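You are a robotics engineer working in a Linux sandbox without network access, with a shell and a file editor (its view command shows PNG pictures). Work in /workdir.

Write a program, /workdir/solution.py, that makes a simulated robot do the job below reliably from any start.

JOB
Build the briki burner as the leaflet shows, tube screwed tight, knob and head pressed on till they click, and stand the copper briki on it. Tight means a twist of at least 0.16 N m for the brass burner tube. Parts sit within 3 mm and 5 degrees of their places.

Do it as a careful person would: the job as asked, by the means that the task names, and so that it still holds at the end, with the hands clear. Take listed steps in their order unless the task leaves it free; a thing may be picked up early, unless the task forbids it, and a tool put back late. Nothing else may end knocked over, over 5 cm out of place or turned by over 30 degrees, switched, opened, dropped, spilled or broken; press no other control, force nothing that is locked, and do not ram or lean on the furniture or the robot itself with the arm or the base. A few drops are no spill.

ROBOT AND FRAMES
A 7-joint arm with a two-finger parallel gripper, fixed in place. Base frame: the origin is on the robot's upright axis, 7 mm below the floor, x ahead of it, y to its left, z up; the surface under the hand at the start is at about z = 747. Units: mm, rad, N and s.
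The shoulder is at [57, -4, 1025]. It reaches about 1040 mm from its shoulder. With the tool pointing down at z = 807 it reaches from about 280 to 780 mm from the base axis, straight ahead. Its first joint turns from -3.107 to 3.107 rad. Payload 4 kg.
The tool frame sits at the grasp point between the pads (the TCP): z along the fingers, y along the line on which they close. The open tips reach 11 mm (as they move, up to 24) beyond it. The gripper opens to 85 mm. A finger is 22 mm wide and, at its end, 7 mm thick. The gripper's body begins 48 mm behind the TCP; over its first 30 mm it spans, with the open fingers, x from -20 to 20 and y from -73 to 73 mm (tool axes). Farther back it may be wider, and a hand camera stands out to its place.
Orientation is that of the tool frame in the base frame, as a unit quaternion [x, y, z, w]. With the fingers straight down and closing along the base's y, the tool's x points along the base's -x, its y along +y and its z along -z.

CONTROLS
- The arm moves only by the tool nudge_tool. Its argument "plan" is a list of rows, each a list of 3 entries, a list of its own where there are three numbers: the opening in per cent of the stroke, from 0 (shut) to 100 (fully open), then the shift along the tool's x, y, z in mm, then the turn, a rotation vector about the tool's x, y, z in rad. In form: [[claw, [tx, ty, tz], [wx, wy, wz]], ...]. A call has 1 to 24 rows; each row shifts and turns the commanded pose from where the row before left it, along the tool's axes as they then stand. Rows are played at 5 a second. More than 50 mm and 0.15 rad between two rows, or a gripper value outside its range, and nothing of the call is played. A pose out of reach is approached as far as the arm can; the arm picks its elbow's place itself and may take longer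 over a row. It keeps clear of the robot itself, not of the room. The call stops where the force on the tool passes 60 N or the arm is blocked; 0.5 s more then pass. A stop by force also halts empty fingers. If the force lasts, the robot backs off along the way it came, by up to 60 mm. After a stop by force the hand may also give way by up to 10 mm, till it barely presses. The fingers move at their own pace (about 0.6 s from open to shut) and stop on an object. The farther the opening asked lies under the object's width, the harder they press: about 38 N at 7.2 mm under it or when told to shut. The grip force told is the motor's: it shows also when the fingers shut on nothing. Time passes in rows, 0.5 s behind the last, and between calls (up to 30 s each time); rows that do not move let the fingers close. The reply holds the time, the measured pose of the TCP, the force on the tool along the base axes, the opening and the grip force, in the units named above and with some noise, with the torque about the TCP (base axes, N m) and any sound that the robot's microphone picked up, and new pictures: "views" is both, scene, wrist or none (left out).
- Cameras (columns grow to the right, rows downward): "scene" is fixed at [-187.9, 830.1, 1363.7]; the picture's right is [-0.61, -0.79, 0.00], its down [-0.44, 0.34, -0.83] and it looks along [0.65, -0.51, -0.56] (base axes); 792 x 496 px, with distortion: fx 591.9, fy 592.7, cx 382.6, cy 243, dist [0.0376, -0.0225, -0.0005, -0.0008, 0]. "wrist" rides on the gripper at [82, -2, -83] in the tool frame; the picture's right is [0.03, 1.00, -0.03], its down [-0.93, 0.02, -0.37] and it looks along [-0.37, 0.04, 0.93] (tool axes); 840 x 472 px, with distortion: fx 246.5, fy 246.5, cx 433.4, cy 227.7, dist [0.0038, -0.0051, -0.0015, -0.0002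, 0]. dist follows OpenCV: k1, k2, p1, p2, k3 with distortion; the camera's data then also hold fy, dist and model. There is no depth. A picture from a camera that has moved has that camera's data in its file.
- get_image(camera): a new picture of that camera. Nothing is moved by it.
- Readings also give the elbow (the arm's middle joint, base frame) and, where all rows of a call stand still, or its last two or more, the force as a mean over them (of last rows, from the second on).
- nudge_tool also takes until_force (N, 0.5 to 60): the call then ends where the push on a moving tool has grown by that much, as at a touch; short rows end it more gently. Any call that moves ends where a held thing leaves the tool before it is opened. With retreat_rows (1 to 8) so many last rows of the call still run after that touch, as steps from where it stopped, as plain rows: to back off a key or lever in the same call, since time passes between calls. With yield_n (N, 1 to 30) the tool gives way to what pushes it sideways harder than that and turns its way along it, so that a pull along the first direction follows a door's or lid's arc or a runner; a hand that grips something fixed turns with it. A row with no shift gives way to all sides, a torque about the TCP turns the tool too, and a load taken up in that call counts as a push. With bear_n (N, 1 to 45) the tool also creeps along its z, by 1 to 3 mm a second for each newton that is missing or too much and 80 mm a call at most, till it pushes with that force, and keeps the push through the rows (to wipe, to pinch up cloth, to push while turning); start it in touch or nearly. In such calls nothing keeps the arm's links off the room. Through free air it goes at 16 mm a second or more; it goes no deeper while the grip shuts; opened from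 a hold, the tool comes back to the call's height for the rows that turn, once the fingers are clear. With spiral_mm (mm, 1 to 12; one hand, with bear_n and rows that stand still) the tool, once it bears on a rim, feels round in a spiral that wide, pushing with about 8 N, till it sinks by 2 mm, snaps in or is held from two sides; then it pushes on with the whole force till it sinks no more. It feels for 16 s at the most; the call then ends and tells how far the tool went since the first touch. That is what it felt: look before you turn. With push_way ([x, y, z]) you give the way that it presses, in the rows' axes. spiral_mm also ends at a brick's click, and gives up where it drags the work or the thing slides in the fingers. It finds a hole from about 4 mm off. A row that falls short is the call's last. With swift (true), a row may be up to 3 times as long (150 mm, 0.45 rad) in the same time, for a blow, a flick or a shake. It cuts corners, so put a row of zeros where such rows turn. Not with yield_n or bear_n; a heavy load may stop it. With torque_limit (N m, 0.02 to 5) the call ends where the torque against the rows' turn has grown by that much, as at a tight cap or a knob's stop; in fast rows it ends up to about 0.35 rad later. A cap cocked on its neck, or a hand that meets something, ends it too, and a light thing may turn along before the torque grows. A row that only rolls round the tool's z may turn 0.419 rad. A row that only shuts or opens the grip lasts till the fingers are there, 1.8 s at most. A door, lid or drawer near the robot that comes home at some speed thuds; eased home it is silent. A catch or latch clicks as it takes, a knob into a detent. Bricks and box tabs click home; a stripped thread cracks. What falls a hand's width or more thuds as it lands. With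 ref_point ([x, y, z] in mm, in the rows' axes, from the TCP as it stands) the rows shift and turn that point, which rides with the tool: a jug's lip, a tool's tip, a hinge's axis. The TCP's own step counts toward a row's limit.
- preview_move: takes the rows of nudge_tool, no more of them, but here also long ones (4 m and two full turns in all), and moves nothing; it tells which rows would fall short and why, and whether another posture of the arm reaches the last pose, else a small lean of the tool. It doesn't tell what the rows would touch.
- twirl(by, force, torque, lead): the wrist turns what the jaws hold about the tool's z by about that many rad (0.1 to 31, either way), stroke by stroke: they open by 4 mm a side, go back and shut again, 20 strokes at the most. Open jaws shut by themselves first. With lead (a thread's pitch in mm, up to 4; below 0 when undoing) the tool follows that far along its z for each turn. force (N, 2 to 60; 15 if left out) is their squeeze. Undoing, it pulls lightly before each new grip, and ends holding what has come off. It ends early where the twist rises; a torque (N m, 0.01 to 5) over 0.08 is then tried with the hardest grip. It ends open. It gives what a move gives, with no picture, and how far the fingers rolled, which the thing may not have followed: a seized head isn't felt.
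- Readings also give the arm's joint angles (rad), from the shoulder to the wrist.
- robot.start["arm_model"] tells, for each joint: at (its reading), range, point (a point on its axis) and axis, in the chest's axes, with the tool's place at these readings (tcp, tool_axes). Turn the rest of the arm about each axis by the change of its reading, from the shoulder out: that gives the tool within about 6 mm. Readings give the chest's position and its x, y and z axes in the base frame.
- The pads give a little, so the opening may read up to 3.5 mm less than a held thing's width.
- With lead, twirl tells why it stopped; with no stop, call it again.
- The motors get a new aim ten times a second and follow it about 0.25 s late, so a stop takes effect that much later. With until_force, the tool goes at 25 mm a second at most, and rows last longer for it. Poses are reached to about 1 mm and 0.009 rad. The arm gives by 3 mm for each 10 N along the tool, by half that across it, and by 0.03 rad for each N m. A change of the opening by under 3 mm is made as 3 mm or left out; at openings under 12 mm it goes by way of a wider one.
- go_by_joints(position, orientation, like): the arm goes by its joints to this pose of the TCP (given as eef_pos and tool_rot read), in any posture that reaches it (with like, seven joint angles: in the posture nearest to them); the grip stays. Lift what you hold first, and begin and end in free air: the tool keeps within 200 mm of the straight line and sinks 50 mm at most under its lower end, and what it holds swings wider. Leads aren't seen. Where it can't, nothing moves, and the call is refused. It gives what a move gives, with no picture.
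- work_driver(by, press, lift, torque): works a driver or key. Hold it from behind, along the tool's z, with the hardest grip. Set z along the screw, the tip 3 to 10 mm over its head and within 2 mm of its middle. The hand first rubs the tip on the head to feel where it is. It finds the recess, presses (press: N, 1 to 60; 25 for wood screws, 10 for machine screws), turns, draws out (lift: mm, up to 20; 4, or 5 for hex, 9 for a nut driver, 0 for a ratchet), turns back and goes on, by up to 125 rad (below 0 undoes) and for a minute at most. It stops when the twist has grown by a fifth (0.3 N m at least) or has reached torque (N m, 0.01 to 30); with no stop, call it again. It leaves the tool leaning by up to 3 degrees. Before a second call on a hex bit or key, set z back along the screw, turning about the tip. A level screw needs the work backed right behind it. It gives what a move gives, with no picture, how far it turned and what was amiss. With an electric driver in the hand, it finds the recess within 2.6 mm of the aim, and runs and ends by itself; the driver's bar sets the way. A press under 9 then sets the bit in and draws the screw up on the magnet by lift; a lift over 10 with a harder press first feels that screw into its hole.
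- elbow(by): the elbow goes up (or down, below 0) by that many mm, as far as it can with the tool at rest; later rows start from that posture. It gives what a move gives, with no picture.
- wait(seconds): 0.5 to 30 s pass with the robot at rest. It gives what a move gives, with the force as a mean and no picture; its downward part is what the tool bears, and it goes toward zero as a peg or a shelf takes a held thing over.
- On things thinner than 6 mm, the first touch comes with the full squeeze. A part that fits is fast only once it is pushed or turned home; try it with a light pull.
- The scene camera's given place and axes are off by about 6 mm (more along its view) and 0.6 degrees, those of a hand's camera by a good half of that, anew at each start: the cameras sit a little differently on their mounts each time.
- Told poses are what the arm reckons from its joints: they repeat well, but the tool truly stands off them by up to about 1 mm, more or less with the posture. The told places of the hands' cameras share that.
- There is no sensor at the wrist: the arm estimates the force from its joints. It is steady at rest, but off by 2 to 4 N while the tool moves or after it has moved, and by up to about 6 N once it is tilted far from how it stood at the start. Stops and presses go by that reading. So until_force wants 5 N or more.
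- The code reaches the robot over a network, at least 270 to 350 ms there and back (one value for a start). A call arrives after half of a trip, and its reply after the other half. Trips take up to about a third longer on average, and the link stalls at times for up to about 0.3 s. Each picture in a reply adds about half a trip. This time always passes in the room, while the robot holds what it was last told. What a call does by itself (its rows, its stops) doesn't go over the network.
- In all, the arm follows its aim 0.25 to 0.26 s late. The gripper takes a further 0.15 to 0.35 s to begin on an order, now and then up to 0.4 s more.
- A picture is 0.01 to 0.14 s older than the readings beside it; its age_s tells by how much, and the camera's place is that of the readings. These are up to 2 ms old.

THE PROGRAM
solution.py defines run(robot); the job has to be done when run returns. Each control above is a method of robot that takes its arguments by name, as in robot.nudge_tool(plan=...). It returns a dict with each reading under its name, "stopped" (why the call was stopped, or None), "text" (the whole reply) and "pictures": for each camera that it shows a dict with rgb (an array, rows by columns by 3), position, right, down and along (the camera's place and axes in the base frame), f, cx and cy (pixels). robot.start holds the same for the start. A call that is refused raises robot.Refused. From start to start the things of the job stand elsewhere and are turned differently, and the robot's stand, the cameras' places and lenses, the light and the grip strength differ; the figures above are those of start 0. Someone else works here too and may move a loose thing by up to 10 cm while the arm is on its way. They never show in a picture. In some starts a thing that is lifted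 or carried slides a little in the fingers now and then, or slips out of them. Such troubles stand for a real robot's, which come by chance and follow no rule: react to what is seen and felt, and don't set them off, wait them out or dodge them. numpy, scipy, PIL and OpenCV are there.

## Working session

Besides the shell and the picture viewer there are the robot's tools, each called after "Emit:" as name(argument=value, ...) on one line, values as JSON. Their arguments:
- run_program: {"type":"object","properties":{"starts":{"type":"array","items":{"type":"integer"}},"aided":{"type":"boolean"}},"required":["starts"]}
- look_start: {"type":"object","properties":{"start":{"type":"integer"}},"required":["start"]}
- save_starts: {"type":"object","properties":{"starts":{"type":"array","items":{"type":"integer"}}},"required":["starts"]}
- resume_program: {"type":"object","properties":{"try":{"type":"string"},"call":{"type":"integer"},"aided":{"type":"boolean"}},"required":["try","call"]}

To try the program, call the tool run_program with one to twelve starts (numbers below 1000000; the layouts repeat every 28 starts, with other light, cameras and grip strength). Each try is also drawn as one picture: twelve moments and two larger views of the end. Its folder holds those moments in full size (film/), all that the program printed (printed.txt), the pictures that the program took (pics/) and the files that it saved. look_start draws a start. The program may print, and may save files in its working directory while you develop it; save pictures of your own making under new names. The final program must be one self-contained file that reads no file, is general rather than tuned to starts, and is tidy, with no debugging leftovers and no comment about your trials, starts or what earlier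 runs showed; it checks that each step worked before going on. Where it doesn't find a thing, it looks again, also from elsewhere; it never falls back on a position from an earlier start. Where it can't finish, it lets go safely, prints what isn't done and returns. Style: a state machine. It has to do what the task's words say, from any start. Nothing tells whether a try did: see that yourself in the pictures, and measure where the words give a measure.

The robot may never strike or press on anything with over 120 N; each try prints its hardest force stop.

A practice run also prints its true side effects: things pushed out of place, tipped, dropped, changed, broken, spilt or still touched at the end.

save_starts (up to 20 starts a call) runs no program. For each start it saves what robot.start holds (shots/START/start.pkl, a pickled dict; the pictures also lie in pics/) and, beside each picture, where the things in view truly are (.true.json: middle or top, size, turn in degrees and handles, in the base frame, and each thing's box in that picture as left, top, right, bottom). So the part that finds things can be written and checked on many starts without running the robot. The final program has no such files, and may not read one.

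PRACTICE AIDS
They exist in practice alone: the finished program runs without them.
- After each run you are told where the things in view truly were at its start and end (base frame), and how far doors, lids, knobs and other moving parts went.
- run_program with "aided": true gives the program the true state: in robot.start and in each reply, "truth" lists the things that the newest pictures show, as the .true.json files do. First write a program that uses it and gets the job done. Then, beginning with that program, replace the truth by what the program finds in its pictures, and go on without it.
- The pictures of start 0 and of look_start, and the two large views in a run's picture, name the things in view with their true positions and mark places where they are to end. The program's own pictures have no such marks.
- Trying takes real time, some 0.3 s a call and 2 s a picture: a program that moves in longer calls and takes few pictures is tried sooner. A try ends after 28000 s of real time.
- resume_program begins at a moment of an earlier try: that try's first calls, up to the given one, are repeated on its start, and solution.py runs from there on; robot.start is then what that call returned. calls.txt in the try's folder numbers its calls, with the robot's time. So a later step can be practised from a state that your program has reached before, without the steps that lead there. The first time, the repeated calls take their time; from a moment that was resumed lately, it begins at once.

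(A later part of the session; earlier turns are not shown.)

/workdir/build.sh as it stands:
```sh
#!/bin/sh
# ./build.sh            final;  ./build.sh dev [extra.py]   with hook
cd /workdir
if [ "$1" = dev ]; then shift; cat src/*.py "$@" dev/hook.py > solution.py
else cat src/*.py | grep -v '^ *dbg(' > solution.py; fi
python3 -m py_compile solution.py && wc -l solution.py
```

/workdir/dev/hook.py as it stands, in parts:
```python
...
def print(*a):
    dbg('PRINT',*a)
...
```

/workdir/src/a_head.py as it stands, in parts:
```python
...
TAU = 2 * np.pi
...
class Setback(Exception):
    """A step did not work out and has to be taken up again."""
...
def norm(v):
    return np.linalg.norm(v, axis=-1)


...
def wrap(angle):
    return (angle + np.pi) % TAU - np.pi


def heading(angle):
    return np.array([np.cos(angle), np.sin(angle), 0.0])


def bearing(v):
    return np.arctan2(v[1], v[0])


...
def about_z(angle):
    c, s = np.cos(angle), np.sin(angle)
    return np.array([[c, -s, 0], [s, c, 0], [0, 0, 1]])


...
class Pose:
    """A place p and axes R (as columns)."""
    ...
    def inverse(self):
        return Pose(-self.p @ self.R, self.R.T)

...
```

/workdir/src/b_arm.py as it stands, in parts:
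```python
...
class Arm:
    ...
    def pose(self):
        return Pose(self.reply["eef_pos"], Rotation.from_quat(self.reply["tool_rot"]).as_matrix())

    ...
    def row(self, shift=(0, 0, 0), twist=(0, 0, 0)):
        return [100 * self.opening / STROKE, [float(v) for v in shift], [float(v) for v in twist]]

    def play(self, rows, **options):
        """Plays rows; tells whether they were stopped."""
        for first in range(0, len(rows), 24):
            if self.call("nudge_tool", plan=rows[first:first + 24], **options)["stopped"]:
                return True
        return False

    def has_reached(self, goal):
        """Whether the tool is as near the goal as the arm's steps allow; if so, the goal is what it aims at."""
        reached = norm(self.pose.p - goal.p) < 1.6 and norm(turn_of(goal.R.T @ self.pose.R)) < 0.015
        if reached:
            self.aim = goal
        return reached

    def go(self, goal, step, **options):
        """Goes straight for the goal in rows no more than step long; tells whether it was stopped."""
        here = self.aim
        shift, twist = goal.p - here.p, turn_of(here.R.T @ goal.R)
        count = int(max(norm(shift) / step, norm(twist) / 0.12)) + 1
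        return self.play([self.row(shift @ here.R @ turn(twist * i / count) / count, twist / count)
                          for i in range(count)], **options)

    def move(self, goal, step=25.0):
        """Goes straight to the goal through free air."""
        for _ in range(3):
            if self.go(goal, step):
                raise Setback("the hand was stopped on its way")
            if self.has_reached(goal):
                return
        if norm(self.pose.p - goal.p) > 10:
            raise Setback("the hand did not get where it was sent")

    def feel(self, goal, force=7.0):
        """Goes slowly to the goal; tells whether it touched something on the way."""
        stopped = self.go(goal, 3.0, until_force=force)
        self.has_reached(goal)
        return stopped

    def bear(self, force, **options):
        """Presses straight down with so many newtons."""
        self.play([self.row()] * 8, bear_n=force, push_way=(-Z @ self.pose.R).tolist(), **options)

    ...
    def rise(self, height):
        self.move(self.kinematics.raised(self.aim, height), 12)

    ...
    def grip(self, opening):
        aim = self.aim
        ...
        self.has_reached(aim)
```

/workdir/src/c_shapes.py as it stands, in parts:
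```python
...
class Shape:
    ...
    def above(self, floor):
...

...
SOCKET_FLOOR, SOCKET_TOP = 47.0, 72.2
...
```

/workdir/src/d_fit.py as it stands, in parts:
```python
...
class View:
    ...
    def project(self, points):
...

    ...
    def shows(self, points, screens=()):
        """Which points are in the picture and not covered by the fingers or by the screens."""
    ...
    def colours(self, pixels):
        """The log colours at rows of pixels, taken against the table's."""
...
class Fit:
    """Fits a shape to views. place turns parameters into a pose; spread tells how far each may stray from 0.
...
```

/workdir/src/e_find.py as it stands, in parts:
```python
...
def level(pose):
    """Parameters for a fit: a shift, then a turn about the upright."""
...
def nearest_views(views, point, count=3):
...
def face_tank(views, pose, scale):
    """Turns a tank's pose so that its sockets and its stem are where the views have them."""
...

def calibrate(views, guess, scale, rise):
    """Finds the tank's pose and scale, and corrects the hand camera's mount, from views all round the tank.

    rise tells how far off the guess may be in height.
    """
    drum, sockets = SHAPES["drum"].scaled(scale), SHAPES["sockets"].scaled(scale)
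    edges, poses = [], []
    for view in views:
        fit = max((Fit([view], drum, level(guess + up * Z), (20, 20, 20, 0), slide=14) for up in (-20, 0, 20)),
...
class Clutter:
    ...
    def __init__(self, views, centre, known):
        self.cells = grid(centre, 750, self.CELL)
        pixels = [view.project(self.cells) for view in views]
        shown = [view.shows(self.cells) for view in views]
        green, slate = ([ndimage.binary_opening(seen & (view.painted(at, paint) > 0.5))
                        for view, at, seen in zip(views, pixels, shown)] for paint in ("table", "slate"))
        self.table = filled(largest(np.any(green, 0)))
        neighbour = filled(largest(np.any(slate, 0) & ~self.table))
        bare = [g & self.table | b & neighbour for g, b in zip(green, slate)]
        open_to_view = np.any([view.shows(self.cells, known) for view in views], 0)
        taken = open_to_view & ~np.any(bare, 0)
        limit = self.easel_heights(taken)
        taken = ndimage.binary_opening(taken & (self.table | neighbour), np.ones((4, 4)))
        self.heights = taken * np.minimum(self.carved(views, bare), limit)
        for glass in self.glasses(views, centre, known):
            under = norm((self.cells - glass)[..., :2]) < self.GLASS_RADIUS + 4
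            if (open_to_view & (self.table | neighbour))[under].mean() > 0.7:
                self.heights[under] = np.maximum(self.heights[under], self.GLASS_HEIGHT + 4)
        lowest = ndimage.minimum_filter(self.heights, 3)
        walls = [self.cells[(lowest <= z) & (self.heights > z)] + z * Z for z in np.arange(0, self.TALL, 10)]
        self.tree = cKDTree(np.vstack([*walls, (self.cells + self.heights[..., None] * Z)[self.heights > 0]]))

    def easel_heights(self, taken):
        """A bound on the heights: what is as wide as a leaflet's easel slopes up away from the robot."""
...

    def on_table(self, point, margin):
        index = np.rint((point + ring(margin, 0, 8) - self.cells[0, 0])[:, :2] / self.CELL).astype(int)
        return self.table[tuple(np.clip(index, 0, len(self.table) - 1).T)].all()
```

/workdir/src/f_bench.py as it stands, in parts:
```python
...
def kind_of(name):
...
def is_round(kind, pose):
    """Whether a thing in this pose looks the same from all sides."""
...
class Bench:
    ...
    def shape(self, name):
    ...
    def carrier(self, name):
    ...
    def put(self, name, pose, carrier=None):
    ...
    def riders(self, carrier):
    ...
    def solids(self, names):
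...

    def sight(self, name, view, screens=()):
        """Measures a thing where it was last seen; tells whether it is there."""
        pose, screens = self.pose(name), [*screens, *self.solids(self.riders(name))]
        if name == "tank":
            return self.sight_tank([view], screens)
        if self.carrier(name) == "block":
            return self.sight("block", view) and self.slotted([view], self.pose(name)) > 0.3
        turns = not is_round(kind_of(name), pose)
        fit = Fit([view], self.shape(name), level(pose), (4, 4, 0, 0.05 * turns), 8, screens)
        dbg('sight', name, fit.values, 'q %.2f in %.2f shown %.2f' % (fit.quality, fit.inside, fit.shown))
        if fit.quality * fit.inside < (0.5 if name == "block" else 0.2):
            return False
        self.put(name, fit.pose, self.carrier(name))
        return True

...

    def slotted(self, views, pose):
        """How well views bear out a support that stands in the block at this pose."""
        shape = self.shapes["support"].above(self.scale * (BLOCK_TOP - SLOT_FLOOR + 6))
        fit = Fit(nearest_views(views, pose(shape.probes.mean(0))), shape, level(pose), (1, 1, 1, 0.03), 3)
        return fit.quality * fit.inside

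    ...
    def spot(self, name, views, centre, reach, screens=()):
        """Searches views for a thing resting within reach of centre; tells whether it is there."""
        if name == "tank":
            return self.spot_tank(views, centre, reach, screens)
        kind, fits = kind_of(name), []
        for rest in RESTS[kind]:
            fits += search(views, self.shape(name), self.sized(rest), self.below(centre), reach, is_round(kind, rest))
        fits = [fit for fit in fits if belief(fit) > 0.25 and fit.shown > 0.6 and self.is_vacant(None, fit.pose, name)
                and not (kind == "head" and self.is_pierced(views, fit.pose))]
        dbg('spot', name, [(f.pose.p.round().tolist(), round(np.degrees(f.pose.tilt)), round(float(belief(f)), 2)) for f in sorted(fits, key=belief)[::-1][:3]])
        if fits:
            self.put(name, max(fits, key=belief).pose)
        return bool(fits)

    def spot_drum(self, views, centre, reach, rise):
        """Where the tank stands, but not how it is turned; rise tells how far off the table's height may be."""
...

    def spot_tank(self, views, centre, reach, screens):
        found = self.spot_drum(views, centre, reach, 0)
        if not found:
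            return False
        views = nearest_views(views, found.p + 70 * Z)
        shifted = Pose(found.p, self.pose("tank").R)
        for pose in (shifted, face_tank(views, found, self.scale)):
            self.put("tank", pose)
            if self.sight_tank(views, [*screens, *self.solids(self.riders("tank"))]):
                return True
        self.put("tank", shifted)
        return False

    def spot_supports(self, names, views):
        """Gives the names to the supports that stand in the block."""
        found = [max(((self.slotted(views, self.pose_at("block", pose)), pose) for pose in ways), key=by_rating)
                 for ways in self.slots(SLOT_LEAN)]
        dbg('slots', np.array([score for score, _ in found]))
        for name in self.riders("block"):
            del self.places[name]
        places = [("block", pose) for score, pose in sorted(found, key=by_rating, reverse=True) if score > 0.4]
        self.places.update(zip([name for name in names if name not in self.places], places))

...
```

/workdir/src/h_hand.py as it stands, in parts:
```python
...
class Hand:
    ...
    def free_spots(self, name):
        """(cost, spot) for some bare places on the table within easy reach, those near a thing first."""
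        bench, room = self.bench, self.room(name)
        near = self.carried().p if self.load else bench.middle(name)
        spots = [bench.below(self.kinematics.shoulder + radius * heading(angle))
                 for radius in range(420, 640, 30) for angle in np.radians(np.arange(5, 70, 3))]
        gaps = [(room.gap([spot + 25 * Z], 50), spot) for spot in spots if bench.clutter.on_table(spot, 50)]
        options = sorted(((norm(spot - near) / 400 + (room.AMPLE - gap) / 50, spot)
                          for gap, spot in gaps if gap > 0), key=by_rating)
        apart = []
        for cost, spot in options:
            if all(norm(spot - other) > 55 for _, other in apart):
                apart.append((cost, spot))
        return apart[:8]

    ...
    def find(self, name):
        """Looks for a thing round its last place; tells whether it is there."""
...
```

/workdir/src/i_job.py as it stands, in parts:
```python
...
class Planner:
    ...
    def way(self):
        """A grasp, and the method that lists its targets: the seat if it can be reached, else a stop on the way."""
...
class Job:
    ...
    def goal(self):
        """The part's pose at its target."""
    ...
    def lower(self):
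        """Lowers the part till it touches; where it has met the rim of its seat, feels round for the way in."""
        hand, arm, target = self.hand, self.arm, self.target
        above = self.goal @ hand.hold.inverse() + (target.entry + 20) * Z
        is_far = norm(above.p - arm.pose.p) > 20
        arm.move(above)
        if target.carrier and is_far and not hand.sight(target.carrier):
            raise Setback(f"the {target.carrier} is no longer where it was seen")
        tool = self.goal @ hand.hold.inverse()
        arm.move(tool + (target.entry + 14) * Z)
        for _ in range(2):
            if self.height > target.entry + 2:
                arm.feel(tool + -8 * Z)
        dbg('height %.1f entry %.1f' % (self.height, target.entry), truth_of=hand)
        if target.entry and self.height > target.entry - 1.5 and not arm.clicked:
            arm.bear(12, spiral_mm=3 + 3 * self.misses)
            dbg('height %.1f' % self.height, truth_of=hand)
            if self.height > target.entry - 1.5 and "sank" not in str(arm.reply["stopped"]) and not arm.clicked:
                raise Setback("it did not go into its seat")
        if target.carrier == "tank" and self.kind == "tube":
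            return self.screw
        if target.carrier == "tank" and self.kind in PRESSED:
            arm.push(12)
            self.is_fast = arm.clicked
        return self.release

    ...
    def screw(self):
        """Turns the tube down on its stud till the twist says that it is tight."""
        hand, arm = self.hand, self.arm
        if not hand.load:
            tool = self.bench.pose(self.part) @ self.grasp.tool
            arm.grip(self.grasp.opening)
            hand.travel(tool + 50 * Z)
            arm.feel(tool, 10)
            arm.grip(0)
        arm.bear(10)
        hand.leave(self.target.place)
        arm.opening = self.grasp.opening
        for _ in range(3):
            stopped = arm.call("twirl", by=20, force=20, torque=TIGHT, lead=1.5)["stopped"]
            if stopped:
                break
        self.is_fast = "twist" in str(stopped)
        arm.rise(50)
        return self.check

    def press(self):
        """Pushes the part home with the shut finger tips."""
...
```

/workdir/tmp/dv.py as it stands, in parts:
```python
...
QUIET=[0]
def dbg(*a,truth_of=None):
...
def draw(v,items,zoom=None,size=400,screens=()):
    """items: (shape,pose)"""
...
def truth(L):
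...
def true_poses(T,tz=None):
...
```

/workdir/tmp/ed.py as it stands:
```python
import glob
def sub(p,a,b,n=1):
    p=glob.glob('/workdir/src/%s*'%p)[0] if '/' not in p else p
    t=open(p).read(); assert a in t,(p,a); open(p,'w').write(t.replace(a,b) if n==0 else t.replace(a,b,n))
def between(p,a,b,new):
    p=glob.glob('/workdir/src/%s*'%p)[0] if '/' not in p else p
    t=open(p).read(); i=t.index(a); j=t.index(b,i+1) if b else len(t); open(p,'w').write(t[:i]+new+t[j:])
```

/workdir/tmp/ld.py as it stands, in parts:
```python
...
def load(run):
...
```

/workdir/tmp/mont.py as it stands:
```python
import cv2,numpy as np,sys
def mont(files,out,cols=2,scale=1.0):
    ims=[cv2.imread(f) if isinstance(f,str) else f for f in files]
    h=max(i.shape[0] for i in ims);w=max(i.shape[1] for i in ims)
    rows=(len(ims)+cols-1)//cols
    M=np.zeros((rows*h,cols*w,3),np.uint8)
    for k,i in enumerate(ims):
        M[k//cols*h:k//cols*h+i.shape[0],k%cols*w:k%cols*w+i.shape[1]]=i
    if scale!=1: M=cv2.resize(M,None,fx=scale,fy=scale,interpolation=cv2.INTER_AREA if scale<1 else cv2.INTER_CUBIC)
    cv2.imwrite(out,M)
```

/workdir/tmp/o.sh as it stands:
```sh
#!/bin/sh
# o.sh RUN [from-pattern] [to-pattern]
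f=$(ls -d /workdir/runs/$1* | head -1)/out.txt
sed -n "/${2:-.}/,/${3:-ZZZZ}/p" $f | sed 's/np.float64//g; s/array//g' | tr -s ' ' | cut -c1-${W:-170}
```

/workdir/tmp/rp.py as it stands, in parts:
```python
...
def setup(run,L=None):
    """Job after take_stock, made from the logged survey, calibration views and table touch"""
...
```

```bash
cd /workdir && cat tmp/rp.py tmp/t9.py tmp/dv.py tmp/sh.py tmp/ld.py
```

```text
from dv import *
class End(Exception): pass
class Fake:
    class Refused(Exception): pass
    def __init__(s,L): s.L=L;s.start=L[0];s.i=0
    def __getattr__(s,name):
        def g(**k):
            s.i+=1
            if s.i>=len(s.L) or s.L[s.i]['name']!=name: raise End((s.i,name))
            return s.L[s.i]
        return g
def setup(run,L=None):
    """Job after take_stock, made from the logged survey, calibration views and table touch"""
    L=L or load(run);job=Job(Fake(L));b=job.bench;P=pics(L)
    n=next((k for k,p in enumerate(P) if k and 'survey' not in p[0] and 'measure' not in p[0]),len(P))
    V=lambda k:mkview(P[k][1],P[k][2],b.mount)
    if run.startswith('008'): n=len(P);sv=list(range(1,7))
    else: sv=[k for k in range(n) if 'survey' in P[k][0]][-6:]
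    job.overview=[V(k) for k in sv];cv=itertools.cycle([V(k) for k in range(sv[-1]+1,n)])
    tt=[r for r in L if 'feel<touch_table' in r['tag'] or 'feel<measure' in r['tag']]
    tz=tt[-1]['eef_pos'][2]-tip_reach(0) if tt else truth(L)['tank'][0]['foot_top_z'][0]-.4
    job.hand.look_at=lambda *a:next(cv);job.hand.touch_table=lambda:tz
    job.measure();job.take_stock();del job.hand.look_at
    return job,L,P,V
def cmap(job,extra=()):
    b=job.bench;c=b.clutter;im=cv2.applyColorMap(np.clip(c.heights*.85,0,255).astype(np.uint8),cv2.COLORMAP_JET);im[c.heights==0]=0;im[(c.heights==0)&c.table]=(0,60,0)
    im=cv2.resize(im,None,fx=3,fy=3,interpolation=0);px=lambda p:((p-c.cells[0,0])[...,1::-1]/5*3+1).astype(np.int32)
    for s in b.solids(b.places): cv2.polylines(im,[cv2.convexHull(px(s))],True,(255,255,255))
    for p in extra: cv2.circle(im,tuple(px(p).tolist()),4,(255,0,255),-1)
    return np.ascontiguousarray(im[::-1,::-1])[100:800,100:800]
# offline check of survey perception:  python3 t9.py 008 020 ...
from rp import *
import sys,os
from multiprocessing import Pool
def one(run):
    import dv
    out=[];log=[];dv.dbg=lambda *a,**k:log.append(a)
    try: job,L,P,V=setup(run)
    except Setback as e: return run+' SETBACK %s'%e,None
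    b=job.bench;T=truth(L[:16]);tp=true_poses(T,b.table)[0] if T else []
    s=run+' s%.2f cal%s'%(b.scale,[a[1] for a in log if a[0]=='calib'])
    for a in log:
        if a[0]=='spot':
            e=[norm((p.p-b.pose(a[1]).p)[:2]) for k,p in tp if k==a[1]] if a[1] in b.places else [99]
            f=a[2];r=[x for x in f[1:] if norm(np.subtract(x[0],f[0][0]))>5 or x[1]!=f[0][1]]
            s+=' %s %s%s e%.1f'%(a[1][:2],'%.2f'%f[0][2] if f else 'MISSING','/%.2f'%r[0][2] if r else '',min(e,default=-1))
    sl=np.array([a[1] for a in log if a[0]=='slot'])
    if len(sl): s+=' sl %.2f/%.2f'%(sl.max(1).min(),sl.min(1).max())
    return s,cv2.resize(cmap(job),(300,300),interpolation=cv2.INTER_AREA)
runs=[os.path.basename(d) for a in sys.argv[1:] for d in sorted(glob.glob('/workdir/runs/%s*'%a))]
ims=[]
with Pool(2) as p:
    for s,im in p.imap(one,runs):
        print(s,flush=True)
        if im is not None: cv2.putText(im,s.split()[0],(4,14),0,.45,(255,255,255));ims.append(im)
mont(ims,'a.jpg',5)
from ld import *
import glob as _g,json,time
for f in sorted(_g.glob('/workdir/src/*.py')): exec(compile(open(f).read(),f,'exec'))
QUIET=[0]
def dbg(*a,truth_of=None):
    if a and not QUIET[0]: print(*a)
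def mkview(p,r,mount,wrist=True):
    if not wrist: return View(p)
    return View(p,mount,Pose(r['eef_pos'],Rotation.from_quat(r['tool_rot']).as_matrix()),r['grip_width'])
def canvas(v,g=.75): return np.ascontiguousarray((255*(np.clip(v.image,0,255)/255)**g).astype(np.uint8)[:,:,::-1])
def draw(v,items,zoom=None,size=400,screens=()):
    """items: (shape,pose)"""
    E=[Edges(v,s,p,screens) for s,p in items];im=canvas(v)
    px=np.vstack([e.pixels for e in E])
    if len(px)==0: return cv2.resize(im,(size,size))
    c=(px.max(0)+px.min(0))/2;z=zoom or size/(np.ptp(px,axis=0).max()+24)
    M=np.array([[z,0,size/2-z*c[0]],[0,z,size/2-z*c[1]]]);im=cv2.warpAffine(im,M,(size,size),flags=cv2.INTER_CUBIC)
    for u in px: cv2.circle(im,tuple(np.rint((M[:,:2]@u+M[:,2])*8).astype(int).tolist()),8,(255,0,255),-1,cv2.LINE_AA,3)
    return im
def truth(L):
    T={}
    for r in L:
        for t in r.get('truth',[]) or []:
            l=T.setdefault(t['name'].split()[-1],[])
            if all(np.linalg.norm(np.subtract(t['centre'],o['centre']))>5 for o in l): l.append(t)
    return T
def true_poses(T,tz=None):
    s=T['tank'][0]['size'][0]/150;tz=tz or T['tank'][0]['foot_top_z'][0];out=[]
    for k in ('tank','knob','head','shield','tube','block','briki','support'):
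        for t in T.get(k,[]):
            y=np.radians(t['yaw']);R=about_z(y-(np.pi/2 if k=='tank' else 0))@about_y({'tube':np.radians(98.3),'support':SLOT_LEAN}.get(k,0))
            c=np.vstack(SHAPES[k].solids)*s;c=(c.max(0)+c.min(0))/2;p=np.array(t['centre'])-R@c
            if k not in('tube','support'): p[2]=tz
            out.append((k,Pose(p,R)))
    return out,s
# python3 sh.py RUN k1,k2,... [crop]  -> a.jpg   (k = wrist picture number, start picture = 0)
import sys
from ld import *
L=load(sys.argv[1]);P=pics(L);ks=[int(k) for k in sys.argv[2].split(',')];w=int(sys.argv[3]) if len(sys.argv)>3 else 840
ims=[]
for k in ks:
    im=(255*(bgr(P[k][1])/255)**.7).astype(np.uint8);h=min(472,w)
    im=im[236-h//2:236+h//2,420-w//2:420+w//2];z=min(1500/min(len(ks),4 if w<840 else 2)/w,3);im=cv2.resize(im,None,fx=z,fy=z,interpolation=cv2.INTER_CUBIC)
    cv2.putText(im,'%d %s'%(k,P[k][0][5:]),(4,16),0,.5,(0,255,255));ims.append(im)
n=4 if w<840 else 2
ims+=[ims[0]*0]*(-len(ims)%n if len(ims)>n else 0)
cv2.imwrite('/workdir/tmp/a.jpg',np.vstack([np.hstack(ims[i:i+n]) for i in range(0,len(ims),n)]))
import pickle,cv2,numpy as np,glob
from mont import mont
np.set_printoptions(suppress=True,precision=2,linewidth=200)
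def rundir(run): return sorted(glob.glob('/workdir/runs/%s*'%run))[0]
def load(run):
    L=pickle.load(open(rundir(run)+'/log.pkl','rb'))
    for r in L:
        for p in (r.get('pictures') or {}).values():
            if p['rgb'].ndim<3: p['rgb']=cv2.imdecode(p['rgb'],1)
    return L
def pics(L,cam='wrist'): return [(r['tag'],r['pictures'][cam],r) for r in L if cam in (r.get('pictures') or {})]
def allpics(L): return [(r['tag'],list(r['pictures'].values())[-1],r) for r in L if r.get('pictures')]
def bgr(p): return np.ascontiguousarray(p['rgb'][:,:,::-1])
```

```bash
cd /workdir && W=190 tmp/o.sh 021_start30 "#57 " "#83 " | grep -v -E "swing|STATE"; W=190 tmp/o.sh 021_start33 "STATE take_stock" "STATE screw" | grep -E "grasp|TRUE|height|REFUSED|feel<lower"
```

```text
 #57 go<feel<lower {'until_force': 7.0} t175 [467.0, 231.1, 781.2] F [-3.0, -4.3, -0.9] w 20.0 q3 -0.04
 | stopped in row 8: the force on the tool changed by as much as was asked; the commanded pose now lies on the row's line, as far along as the tool got
height 0.7 entry 0.0
 TRUE tube [-0.55 0.24 -0.69] tilt 1 vs 0 w 20.0
 #58 grip<release t177 [466.4, 230.3, 781.3] F [-1.9, -2.4, -1.8] w 25.2 q3 -0.04
 #59 go<move<rise t179 [465.7, 230.3, 831.5] F [-4.0, -1.5, -2.3] w 25.2 q3 -0.04
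grasp 0.22 ('0.00', ([ 0.56, 0.73, 0. , 1.72, -0. , 0.69, -0.12]))
 #60 grip<approach t180 [466.0, 230.1, 831.4] F [-4.1, -1.4, -2.2] w 37.2 q3 -0.04
 #61 go<move<travel t182 [465.6, 229.4, 931.2] F [-3.6, -4.0, -2.9] w 37.2 q3 -0.04
 #62 go<move<travel t183 [468.0, 231.7, 931.1] F [-4.4, -3.6, -1.7] w 37.2 q3 -0.04
 #65 go<move<travel t193 [466.6, 254.2, 895.1] F [-0.2, -1.3, -0.5] w 36.8 q3 -0.02
sight tube [-1.38 -1.95 0. 0. ] q 0.69 in 0.98 shown 1.00
 #66 go<move<approach t195 [465.4, 252.2, 830.4] F [-1.7, -1.8, -0.1] w 36.8 q3 -0.02
sight tube [0.6 0.44 0. 0. ] q 0.73 in 0.98 shown 1.00
 #67 go<move<pick t196 [466.3, 252.6, 820.4] F [0.8, -0.6, 0.8] w 37.2 q3 -0.02
 #68 go<feel<pick {'until_force': 10} t199 [466.0, 252.8, 785.3] F [-1.8, 0.0, 0.8] w 36.8 q3 -0.02
 #69 grip<pick t201 [466.0, 252.8, 785.6] F [-2.0, 0.0, 0.9] w 20.0 q3 -0.02
 #70 go<move<rise t203 [466.1, 252.7, 830.7] F [-0.3, -0.8, -1.5] w 12.5 q3 -0.02
 #71 go<move<travel t204 [466.7, 252.7, 850.4] F [-1.6, -1.1, 0.2] w 12.5 q3 -0.02
 TRUE tube [-1.06 -0.92 25.79] tilt 3 vs 0 w 12.5
tank [-0.38 0.31 0. 0. ] q 1.00 n 108 shown 1.00
 #73 go<move<lower t208 [578.8, 356.1, 879.2] F [-2.9, -2.3, 6.9] w 12.5 q3 -0.01
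 #74 go<move<lower t210 [578.6, 356.0, 879.2] F [-1.8, 0.3, 12.1] w 12.5 q3 -0.01
 #75 go<move<lower t210 [579.0, 356.7, 878.9] F [-2.8, -0.6, 19.6] w 12.5 q3 -0.01
 TRUE tube [-1.3 -0.85 24.88] tilt 2 vs 0 w 12.5
tank [-0.02 0.14 0. 0. ] q 1.00 n 118 shown 0.98
 #76 go<move<lower t212 [578.3, 357.4, 872.9] F [-5.2, 1.3, 28.4] w 12.5 q3 -0.02
 #77 go<move<lower t213 [578.2, 357.5, 872.9] F [-5.4, 3.3, 32.9] w 12.5 q3 -0.01
 #78 go<move<lower t214 [578.3, 357.2, 872.9] F [-8.1, 3.5, 40.8] w 12.5 q3 -0.02
 #79 go<feel<lower {'until_force': 7.0} t216 [579.4, 357.2, 872.7] F [-3.3, -0.9, 3.6] w 12.5 q3 -0.02
 | stopped in row 4: the force on the tool changed by as much as was asked; the commanded pose now lies on the row's line, as far along as the tool got
 #80 go<feel<lower {'until_force': 7.0} t217 [579.3, 357.2, 872.7] F [-2.1, -1.1, 2.4] w 12.5 q3 -0.02
 | stopped in row 4: the force on the tool changed by as much as was asked; the commanded pose now lies on the row's line, as far along as the tool got
height 30.0 entry 10.9
 TRUE tube [-1.42 0.89 18.68] tilt 0 vs 0 w 12.5
 #81 bear<lower {'bear_n': 12, 'spiral_mm': 3} t228 [580.1, 356.2, 868.2] F [-1.1, -2.6, -0.6] w 12.5 q3 -0.02
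 | the tool went since the first touch: [0.8, -1.0, -4.7]
 | stopped in row 8: it sank and bears again, or is held from two sides; the commanded pose is now the measured one
height 25.5
 TRUE tube [-0.84 0.93 19.19] tilt 0 vs 0 w 12.5
 #82 bear<screw {'bear_n': 10} t231 [580.2, 356.2, 868.2] F [-3.7, -4.6, 9.0] w 12.5 q3 -0.02
 #83 screw {'by': 20, 'force': 20, 'torque': 0.25, 'lead': 1.5} t292 [579.1, 355.9, 866.2] F [-2.6, -0.8, -1.1] w 19.2 q3 0.57
grasp 0.50 ('0.00', ([ 0.35, 0.7 , 0. , 1.93, -0. , 0.51, -0.09]))
 TRUE knob [ 0.59 -0.1 -0.14] tilt 0 vs 0 w 25.7
 TRUE knob [ 1.44 0.01 -0.24] tilt 0 vs 0 w 25.7
 #51 go<feel<lower {'until_force': 7.0} t177 [579.2, 338.9, 823.0] F [-0.6, -2.3, 1.4] w 25.7 q3 -0.03
height 11.8 entry 12.3
 TRUE knob [ 1.18 -0.42 -0.54] tilt 0 vs 0 w 25.7
height 1.5
 TRUE knob [ 1.08 -0.58 0.16] tilt 0 vs 0 w 25.7
grasp inf None
grasp 1.54 ('1.18', ([0.48, 1.17, 0. , 0.92, 0.3 , 1.52, 0.24]))
 REFUSED go_by_joints it found no way there; nothing moved
 REFUSED go_by_joints it found no way there; nothing moved
 #97 go<feel<lower {'until_force': 7.0} t260 [490.8, 89.7, 774.1] F [0.9, -2.5, 3.6] w 20.7 q3 -0.43
height -0.7 entry 0.0
 TRUE tube [ 0.66 -0.15 -0.7 ] tilt 1 vs 0 w 20.7
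grasp 0.21 ('0.00', ([ 0.24, 0.69, 0. , 1.83, -0. , 0.61, 0.1 ]))
 TRUE tube [ 0.92 -0.06 -1.15] tilt 0 vs 0 w 20.7
 TRUE tube [ 1. -0.56 -0.35] tilt 0 vs 0 w 20.7
 #113 go<feel<lower {'until_force': 7.0} t295 [538.9, 312.1, 847.4] F [0.0, -2.2, 2.1] w 20.7 q3 -0.07
height 6.5 entry 11.4
 TRUE tube [ 1.44 -0.14 -0.05] tilt 0 vs 0 w 20.7
```

```bash
cd /workdir/tmp && cat > b1.py <<'EOF'
from rp import *
QUIET[0]=1
ims=[]
for run in ('021_start28','021_start33'):
    job,L,P,V=setup(run);b=job.bench
    tp=[p for k,p in true_poses(truth(L[:16]),b.table)[0] if k=='briki'][0]
    for v in nearest_views(job.overview,tp.p)[:2]: ims.append(draw(v,[(b.shape('briki'),tp)],size=370))
    ks=[k for k,p in enumerate(P) if 'approach' in p[0]]
    k0=-6 if run.endswith('28') else -2
    for k in ks[k0:][:2]: ims.append(draw(V(k),[(b.shape('briki'),tp)],size=370))
mont(ims,'a.jpg',4)
EOF
OMP_NUM_THREADS=1 python3 b1.py
```

```text
(no output)
```

View /workdir/tmp/a.jpg

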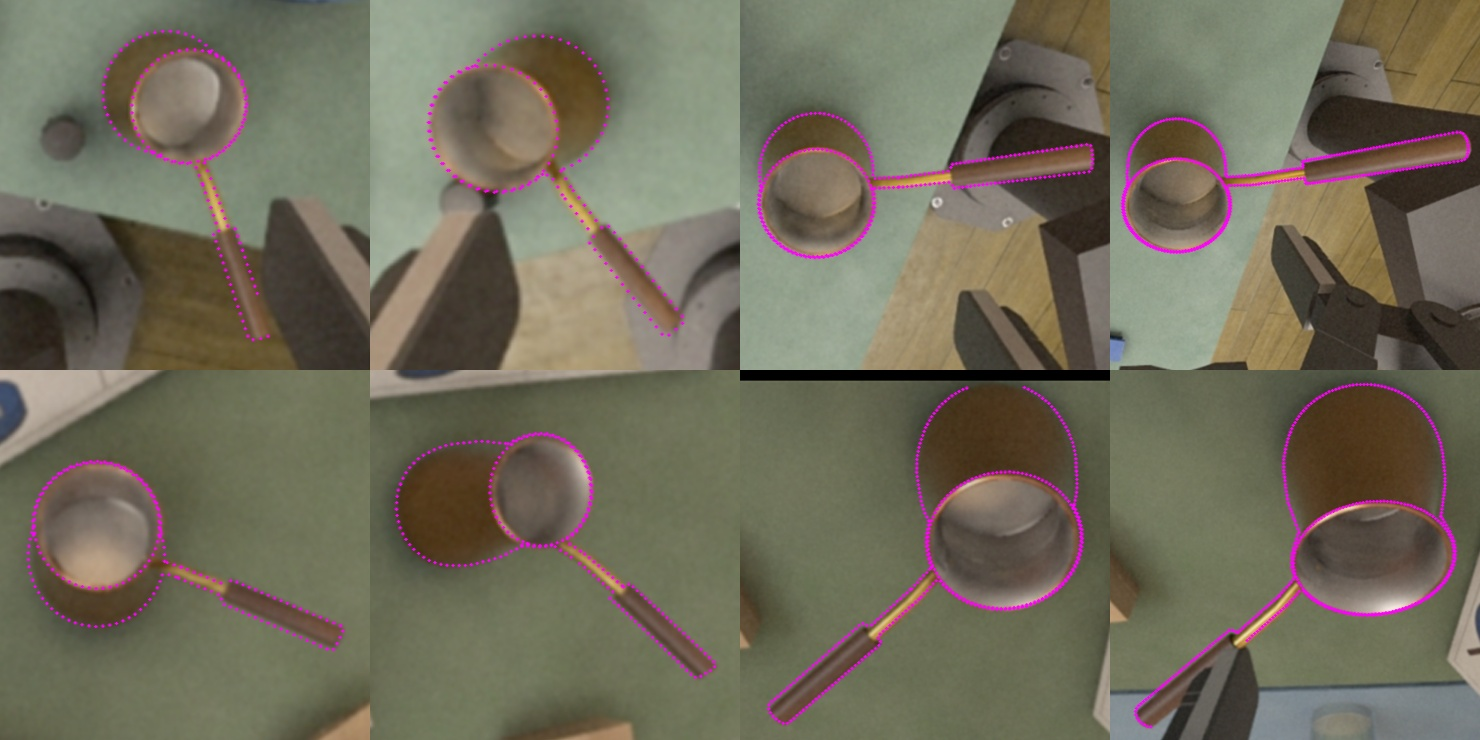

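```bash
cd /workdir && cat > tmp/e.py <<'EOF'
import sys; sys.path.insert(0,'/workdir/tmp')
from ed import *
# free spots
sub('e_','''        limit = self.easel_heights(taken)
''','''        self.elbow_room = self.CELL * ndimage.distance_transform_edt(self.table & ~ndimage.binary_opening(taken))
        limit = self.easel_heights(taken)
''')
between('e_','    def on_table(self',None,'''    def bare_radius(self, point):
        """How far the table is bare round a point."""
        index = np.rint((point - self.cells[0, 0])[:2] / self.CELL).astype(int)
        return self.elbow_room[tuple(np.clip(index, 0, len(self.table) - 1))]


''')
sub('h_','bench.clutter.on_table(spot, 50)','bench.clutter.bare_radius(spot) > 40')
# briki handle
sub('e_','''def calibrate(''','''def face_briki(views, pose, scale):
    """Turns a briki's pose so that its handle is where the views have a warm-coloured streak."""
    yaws = np.arange(0, TAU, TAU / 360)
    score = 0
    for start, end, aside, weights in (((36, 0, 66), (46, 0, 73), 6, (1, -1, 0.5)), ((46, 0, 73), (68, 0, 83), 6, (2, -2, 1)),
                                       ((76, 0, 86), (120, 0, 102), 11, (2, 0, 0))):
        lines = [scale * (np.linspace(start, end, 8) + side * aside * Y) for side in (0, -1, 1)]
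        turned = [np.array([Pose(pose.p, about_z(yaw))(line) for yaw in yaws]) for line in lines]
        for view in views:
            middle, left, right = (view.colours(view.project(points)) @ weights for points in turned)
            score = score + (np.maximum(middle - np.maximum(left, right), 0) * view.shows(turned[0])).mean(1)
    dbg('handle', score)
    return Pose(pose.p, about_z(yaws[np.argmax(score)]))


def calibrate(''')
EOF
python3 tmp/e.py; cd tmp; cat > b2.py <<'EOF'
from rp import *
import dv,sys,os
from multiprocessing import Pool
def one(run):
    log=[];dv.dbg=lambda *a,**k:log.append(a)
    job,L,P,V=setup(run);b=job.bench
    tp=[p for k,p in true_poses(truth(L[:16]),b.table)[0] if k=='briki'][0]
    p=b.pose('briki');s=run+' spot yaw err %.0f'%np.degrees(wrap(p.yaw-tp.yaw))
    near=nearest_views(job.overview,p.p+70*Z)
    for vs in [near]+[[v] for v in near]:
        f=face_briki(vs,p,b.scale);sc=log[-1][1];far=abs(wrap(np.radians(np.arange(360))-tp.yaw))>.2
        s+=' | %.0f %.2f/%.2f'%(np.degrees(wrap(f.yaw-tp.yaw)),sc[~far].max(),sc[far].max())
    s+=' free %d'%len(job.hand.free_spots('tube'))
    return s
runs=[os.path.basename(d) for a in sys.argv[1:] for d in sorted(glob.glob('/workdir/runs/%s*'%a))]
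with Pool(2) as p:
    for s in p.imap(one,runs): print(s,flush=True)
EOF
nproc; time OMP_NUM_THREADS=1 python3 b2.py 008 020 021_start30
```

```text
2
008_start20 spot yaw err -0 | -0 6.25/0.17 | -1 2.42/0.07 | 2 2.23/0.14 | -0 2.66/0.10 free 8
008_start21 spot yaw err -1 | -1 7.24/0.08 | -1 2.87/0.06 | -1 2.90/0.08 | 1 1.74/0.05 free 8
008_start24 spot yaw err -0 | 0 6.21/0.16 | 0 2.46/0.05 | 1 2.10/0.03 | -1 2.02/0.15 free 8
008_start27 spot yaw err 0 | 0 6.33/0.10 | -1 2.50/0.04 | 0 1.92/0.04 | 1 2.27/0.08 free 8
008_start29 spot yaw err 1 | 2 3.82/0.23 | -1 1.29/0.22 | 1 2.41/0.08 | 4 1.64/0.06 free 4
008_start30 spot yaw err 0 | 0 6.07/0.12 | 0 2.74/0.11 | -1 1.77/0.07 | 2 2.50/0.10 free 8
008_start35 spot yaw err 0 | 1 9.06/0.07 | -0 3.56/0.02 | -0 3.27/0.03 | 2 2.81/0.06 free 8
008_start37 spot yaw err -0 | 1 4.54/0.11 | 1 2.20/0.03 | 1 2.02/0.04 | -3 2.03/0.09 free 8
008_start39 spot yaw err 0 | 0 2.71/0.48 | 0 2.61/0.04 | 12 0.21/0.30 | -11 0.53/0.42 free 8
008_start43 spot yaw err -0 | -1 6.23/0.21 | 0 2.42/0.13 | -2 2.71/0.18 | 0 1.85/0.14 free 8
008_start45 spot yaw err 1 | 1 7.79/0.16 | 1 2.60/0.10 | 1 3.18/0.05 | 2 2.27/0.13 free 4
008_start47 spot yaw err -0 | 0 5.31/0.16 | -1 1.64/0.14 | 0 2.30/0.09 | 2 2.33/0.08 free 4
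020_start28 spot yaw err -51 | 1 3.79/0.42 | 0 2.96/0.32 | 126 0.00/0.21 | 2 1.03/0.25 free 8
020_start31 spot yaw err 0 | 0 7.76/0.40 | 1 2.98/0.15 | -2 2.86/0.38 | 1 2.63/0.17 free 8
020_start32 spot yaw err 0 | 0 6.52/0.42 | 0 2.95/0.26 | 0 2.26/0.28 | 2 2.18/0.14 free 8
020_start33 spot yaw err 0 | 0 6.06/0.25 | 0 3.04/0.07 | 0 2.59/0.12 | 1 0.51/0.21 free 8
020_start34 spot yaw err 0 | 0 6.18/0.34 | 0 3.18/0.31 | 0 3.01/0.19 free 8
020_start36 spot yaw err 0 | 0 5.83/0.14 | 0 1.94/0.11 | 0 2.57/0.10 | 2 1.66/0.09 free 8
021_start30 spot yaw err 0 | 0 6.77/0.14 | 0 2.91/0.10 | -1 1.92/0.06 | 1 2.54/0.12 free 8
real	2m16.732s
user	4m17.745s
sys	0m1.530s
```

```bash
cd /workdir && cat > tmp/e.py <<'EOF'
import sys; sys.path.insert(0,'/workdir/tmp')
from ed import *
between('e_','def face_briki(','def calibrate(','''def face_briki(views, pose, scale):
    """Turns a briki's pose so that its handle is where the views have a warm-coloured streak, if they have one."""
    yaws = np.arange(0, TAU, TAU / 360)
    score = np.zeros(len(yaws))
    for start, end, aside, weights in (((36, 0, 66), (46, 0, 73), 6, (1, -1, 0.5)),
                                       ((46, 0, 73), (68, 0, 83), 6, (2, -2, 1)),
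                                       ((76, 0, 86), (120, 0, 102), 11, (2, 0, 0))):
        lines = [scale * (np.linspace(start, end, 8) + side * aside * Y) for side in (0, -1, 1)]
        turned = [np.array([Pose(pose.p, about_z(yaw))(line) for yaw in yaws]) for line in lines]
        for view in views:
            middle, left, right = (view.colours(view.project(points)) @ weights for points in turned)
            score += (np.maximum(middle - np.maximum(left, right), 0) * view.shows(turned[0])).mean(1)
    return Pose(pose.p, about_z(yaws[np.argmax(score)])) if score.max() > 0.8 else pose


''')
between('f_','    def sight(self, name','    def slotted(','''    def faced(self, name, views, pose):
        return face_briki(nearest_views(views, pose.p + 70 * Z), pose, self.scale) if name == "briki" else pose

    def sight(self, name, view, screens=()):
        """Measures a thing where it was last seen; tells whether it is there."""
        pose, screens = self.faced(name, [view], self.pose(name)), [*screens, *self.solids(self.riders(name))]
        if name == "tank":
            return self.sight_tank([view], screens, 0.01) > 0
        if self.carrier(name) == "block":
            return self.sight("block", view) and self.slotted([view], self.pose(name)) > 0.3
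        turns = not is_round(kind_of(name), pose)
        fit = Fit([view], self.shape(name), level(pose), (4, 4, 0, 0.05 * turns), 8, screens)
        dbg('sight', name, fit.values, 'q %.2f in %.2f shown %.2f' % (fit.quality, fit.inside, fit.shown), err=(self, name, fit.pose))
        if fit.quality * fit.inside < (0.5 if name == "block" else 0.2):
            return False
        self.put(name, fit.pose, self.carrier(name))
        return True

    def sight_tank(self, views, screens, play):
        """Measures the tank by its sockets, with so much play in its turn; tells how many points bear it out.

        Where the sockets are hidden, the tank's outline tells whether it has stayed.
        """
        place = level(self.pose("tank"))
        fit = Fit(views, self.shapes["sockets"], place, (3, 3, 0, play), 5, screens)
        dbg('tank', fit.values, 'q %.2f n %d shown %.2f' % (fit.quality, fit.count, fit.shown), err=(self, "tank", fit.pose))
        if fit.count < 20:
            fit = Fit(views, self.shapes["drum"], place, (5, 5, 0, 0), 5, screens)
            dbg('drum', fit.values, 'q %.2f n %d in %.2f' % (fit.quality, fit.count, fit.inside))
            return int(fit.quality * fit.inside > 0.25 and norm(fit.values) < 3)
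        if fit.quality < 0.7:
            return 0
        self.put("tank", fit.pose)
        return fit.quality * fit.count

    def sight_seated(self, name, view):
        """The pose of a part on or just above its seat, or None if the view doesn't show it there."""
        kind, shape = kind_of(name), self.shape(name)
        if kind == "support":
            shape = shape.above(self.scale * (SOCKET_TOP - SOCKET_FLOOR + 5))
        spread = (4, 4, 0, 0.02) if kind == "briki" else (0.5, 0.5, 6, 0)
        fit = Fit([view], shape, level(self.faced(name, [view], self.pose(name))), spread, 6)
        dbg('seated', name, fit.values, 'q %.2f in %.2f shown %.2f' % (fit.quality, fit.inside, fit.shown), err=(self, name, fit.pose))
        return fit.pose if fit.quality * fit.inside > 0.25 and fit.shown > 0.3 else None

''')
sub('f_','self.put(name, max(fits, key=belief).pose)','self.put(name, self.faced(name, views, max(fits, key=belief).pose))')
between('f_','    def spot_tank(','    def spot_supports(','''    def spot_tank(self, views, centre, reach, screens):
        found = self.spot_drum(views, centre, reach, 0)
        if not found:
            return False
        views, options = nearest_views(views, found.p + 70 * Z), []
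        for pose in (Pose(found.p, self.pose("tank").R), face_tank(views, found, self.scale)):
            self.put("tank", pose)
            support = self.sight_tank(views, [*screens, *self.solids(self.riders("tank"))], 0.1)
            options.append((support * (0.8 if options else 1), self.pose("tank")))
        support, pose = max(options, key=by_rating)
        self.put("tank", pose)
        return support > 0

''')
between('b_','    def move(self','    def bear(self','''    def move(self, goal, step=25.0):
        """Goes straight to the goal through free air."""
        for _ in range(3):
            if self.go(goal, step) or norm(self.force) > 18:
                raise Setback("the hand met something on its way")
            if self.has_reached(goal):
                return
        if norm(self.pose.p - goal.p) > 10:
            raise Setback("the hand did not get where it was sent")

    def feel(self, goal, force=7.0, step=3.0):
        """Goes slowly to the goal; tells whether it touched something on the way."""
        stopped = self.go(goal, step, until_force=force)
        self.has_reached(goal)
        return stopped

''')
between('i_','''        arm.move(above)
''','''        dbg('height %.1f entry''','''        is_early = arm.feel(above, 9, 5)
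        if target.carrier and is_far and not hand.sight(target.carrier):
            raise Setback(f"the {target.carrier} is no longer where it was seen")
        tool = self.goal @ hand.hold.inverse()
        if not is_early:
            arm.feel(tool + (target.entry + 14) * Z)
        for _ in range(2):
            if self.height > target.entry + 2:
                arm.feel(tool + -8 * Z)
''')
sub('i_','''        self.is_fast = "twist" in str(stopped)
        arm.rise(50)
''','''        self.is_fast = "twist" in str(stopped)
        dbg(extra=self)
        arm.rise(50)
        hand.find("tank")
''')
sub('/workdir/dev/hook.py','''def dbg(*a,truth_of=None):
''','''def _err(b,name,P):
    k=kind_of(name);T=[t for t in (_log[-1].get('truth') or []) if t['name'].split()[-1]==k]
    if not T: return ''
    c=b.shape(name).corners;c=P((c.max(0)+c.min(0))/2);t=min(T,key=lambda t:norm(c-t['centre']))
    dy=0 if is_round(k,P) else wrap((bearing(P.axis) if k=='tube' else P.yaw)+(k=='tank')*np.pi/2-np.radians(t['yaw']))
    e=c-t['centre']
    if k=='briki': e=P.p-t['centre']+43.8*b.scale*heading(np.radians(t['yaw']))+55*b.scale*Z
    if k=='tank': e[2]=0
    return 'ERR %s %.1f tilt %s'%(e.round(1),np.degrees(dy),t['tilt'])
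def dbg(*a,truth_of=None,err=None,extra=None):
    if extra and '_extra' in globals(): _extra(extra)
    if err: a=(*a,_err(*err))
''')
sub('/workdir/tmp/dv.py','def dbg(*a,truth_of=None):','def dbg(*a,**k):')
sub('/workdir/tmp/t9.py',"""a[0]=='slot'])
    if len(sl): s+=' sl %.2f/%.2f'%(sl.max(1).min(),sl.min(1).max())""","""a[0]=='slots'])
    if len(sl): s+=' sl %.2f'%sl.min()""")
EOF
python3 tmp/e.py; cat > dev/x.py <<'EOF'

def _extra(job):
    arm=job.arm
    if not job.is_fast: return
    o=arm.opening;arm.grip(0);t=[arm.reply['wrist_torque'][2]];y0=arm.pose.yaw
    for i in range(6):
        arm.play([arm.row(twist=(0,0,.02)),arm.row(),arm.row()]);t.append(arm.reply['wrist_torque'][2])
    dbg('SLIPTORQUE',t,'%.3f'%wrap(arm.pose.yaw-y0));arm.grip(o)
EOF
./build.sh dev dev/x.py; cd tmp; python3 -c "
from ld import *
L=load('021_start33');print([t for r in L[-6:] for t in r.get('truth') or [] if 'briki' in t['name'] or 'tank' in t['name']][-3:]);print([r['wrist_torque'] for r in L if 'screw' in r['tag']])"
```

```text
1872 solution.py
[{'name': 'blue burner tank', 'centre': [539.0, 313.0, 771.0], 'size': [142.0, 142.0, 71.0], 'yaw': 120.0, 'tilt': 0, 'foot_top_z': [735.0, 806.0]}, {'name': 'copper briki', 'centre': [538.0, 352.0, 923.0], 'size': [157.0, 74.0, 104.0], 'yaw': 91.0, 'tilt': 1, 'foot_top_z': [870.0, 975.0]}, {'name': 'briki burner leaflet', 'centre': [839.0, 441.0, 868.0], 'size': [420.0, 193.0, 265.0], 'yaw': -39.0, 'tilt': 0, 'foot_top_z': [735.0, 1001.0]}]
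[[0.17, 0.08, -0.14], [0.1, -0.27, -0.06], [0.01, -0.22, -0.1]]
```

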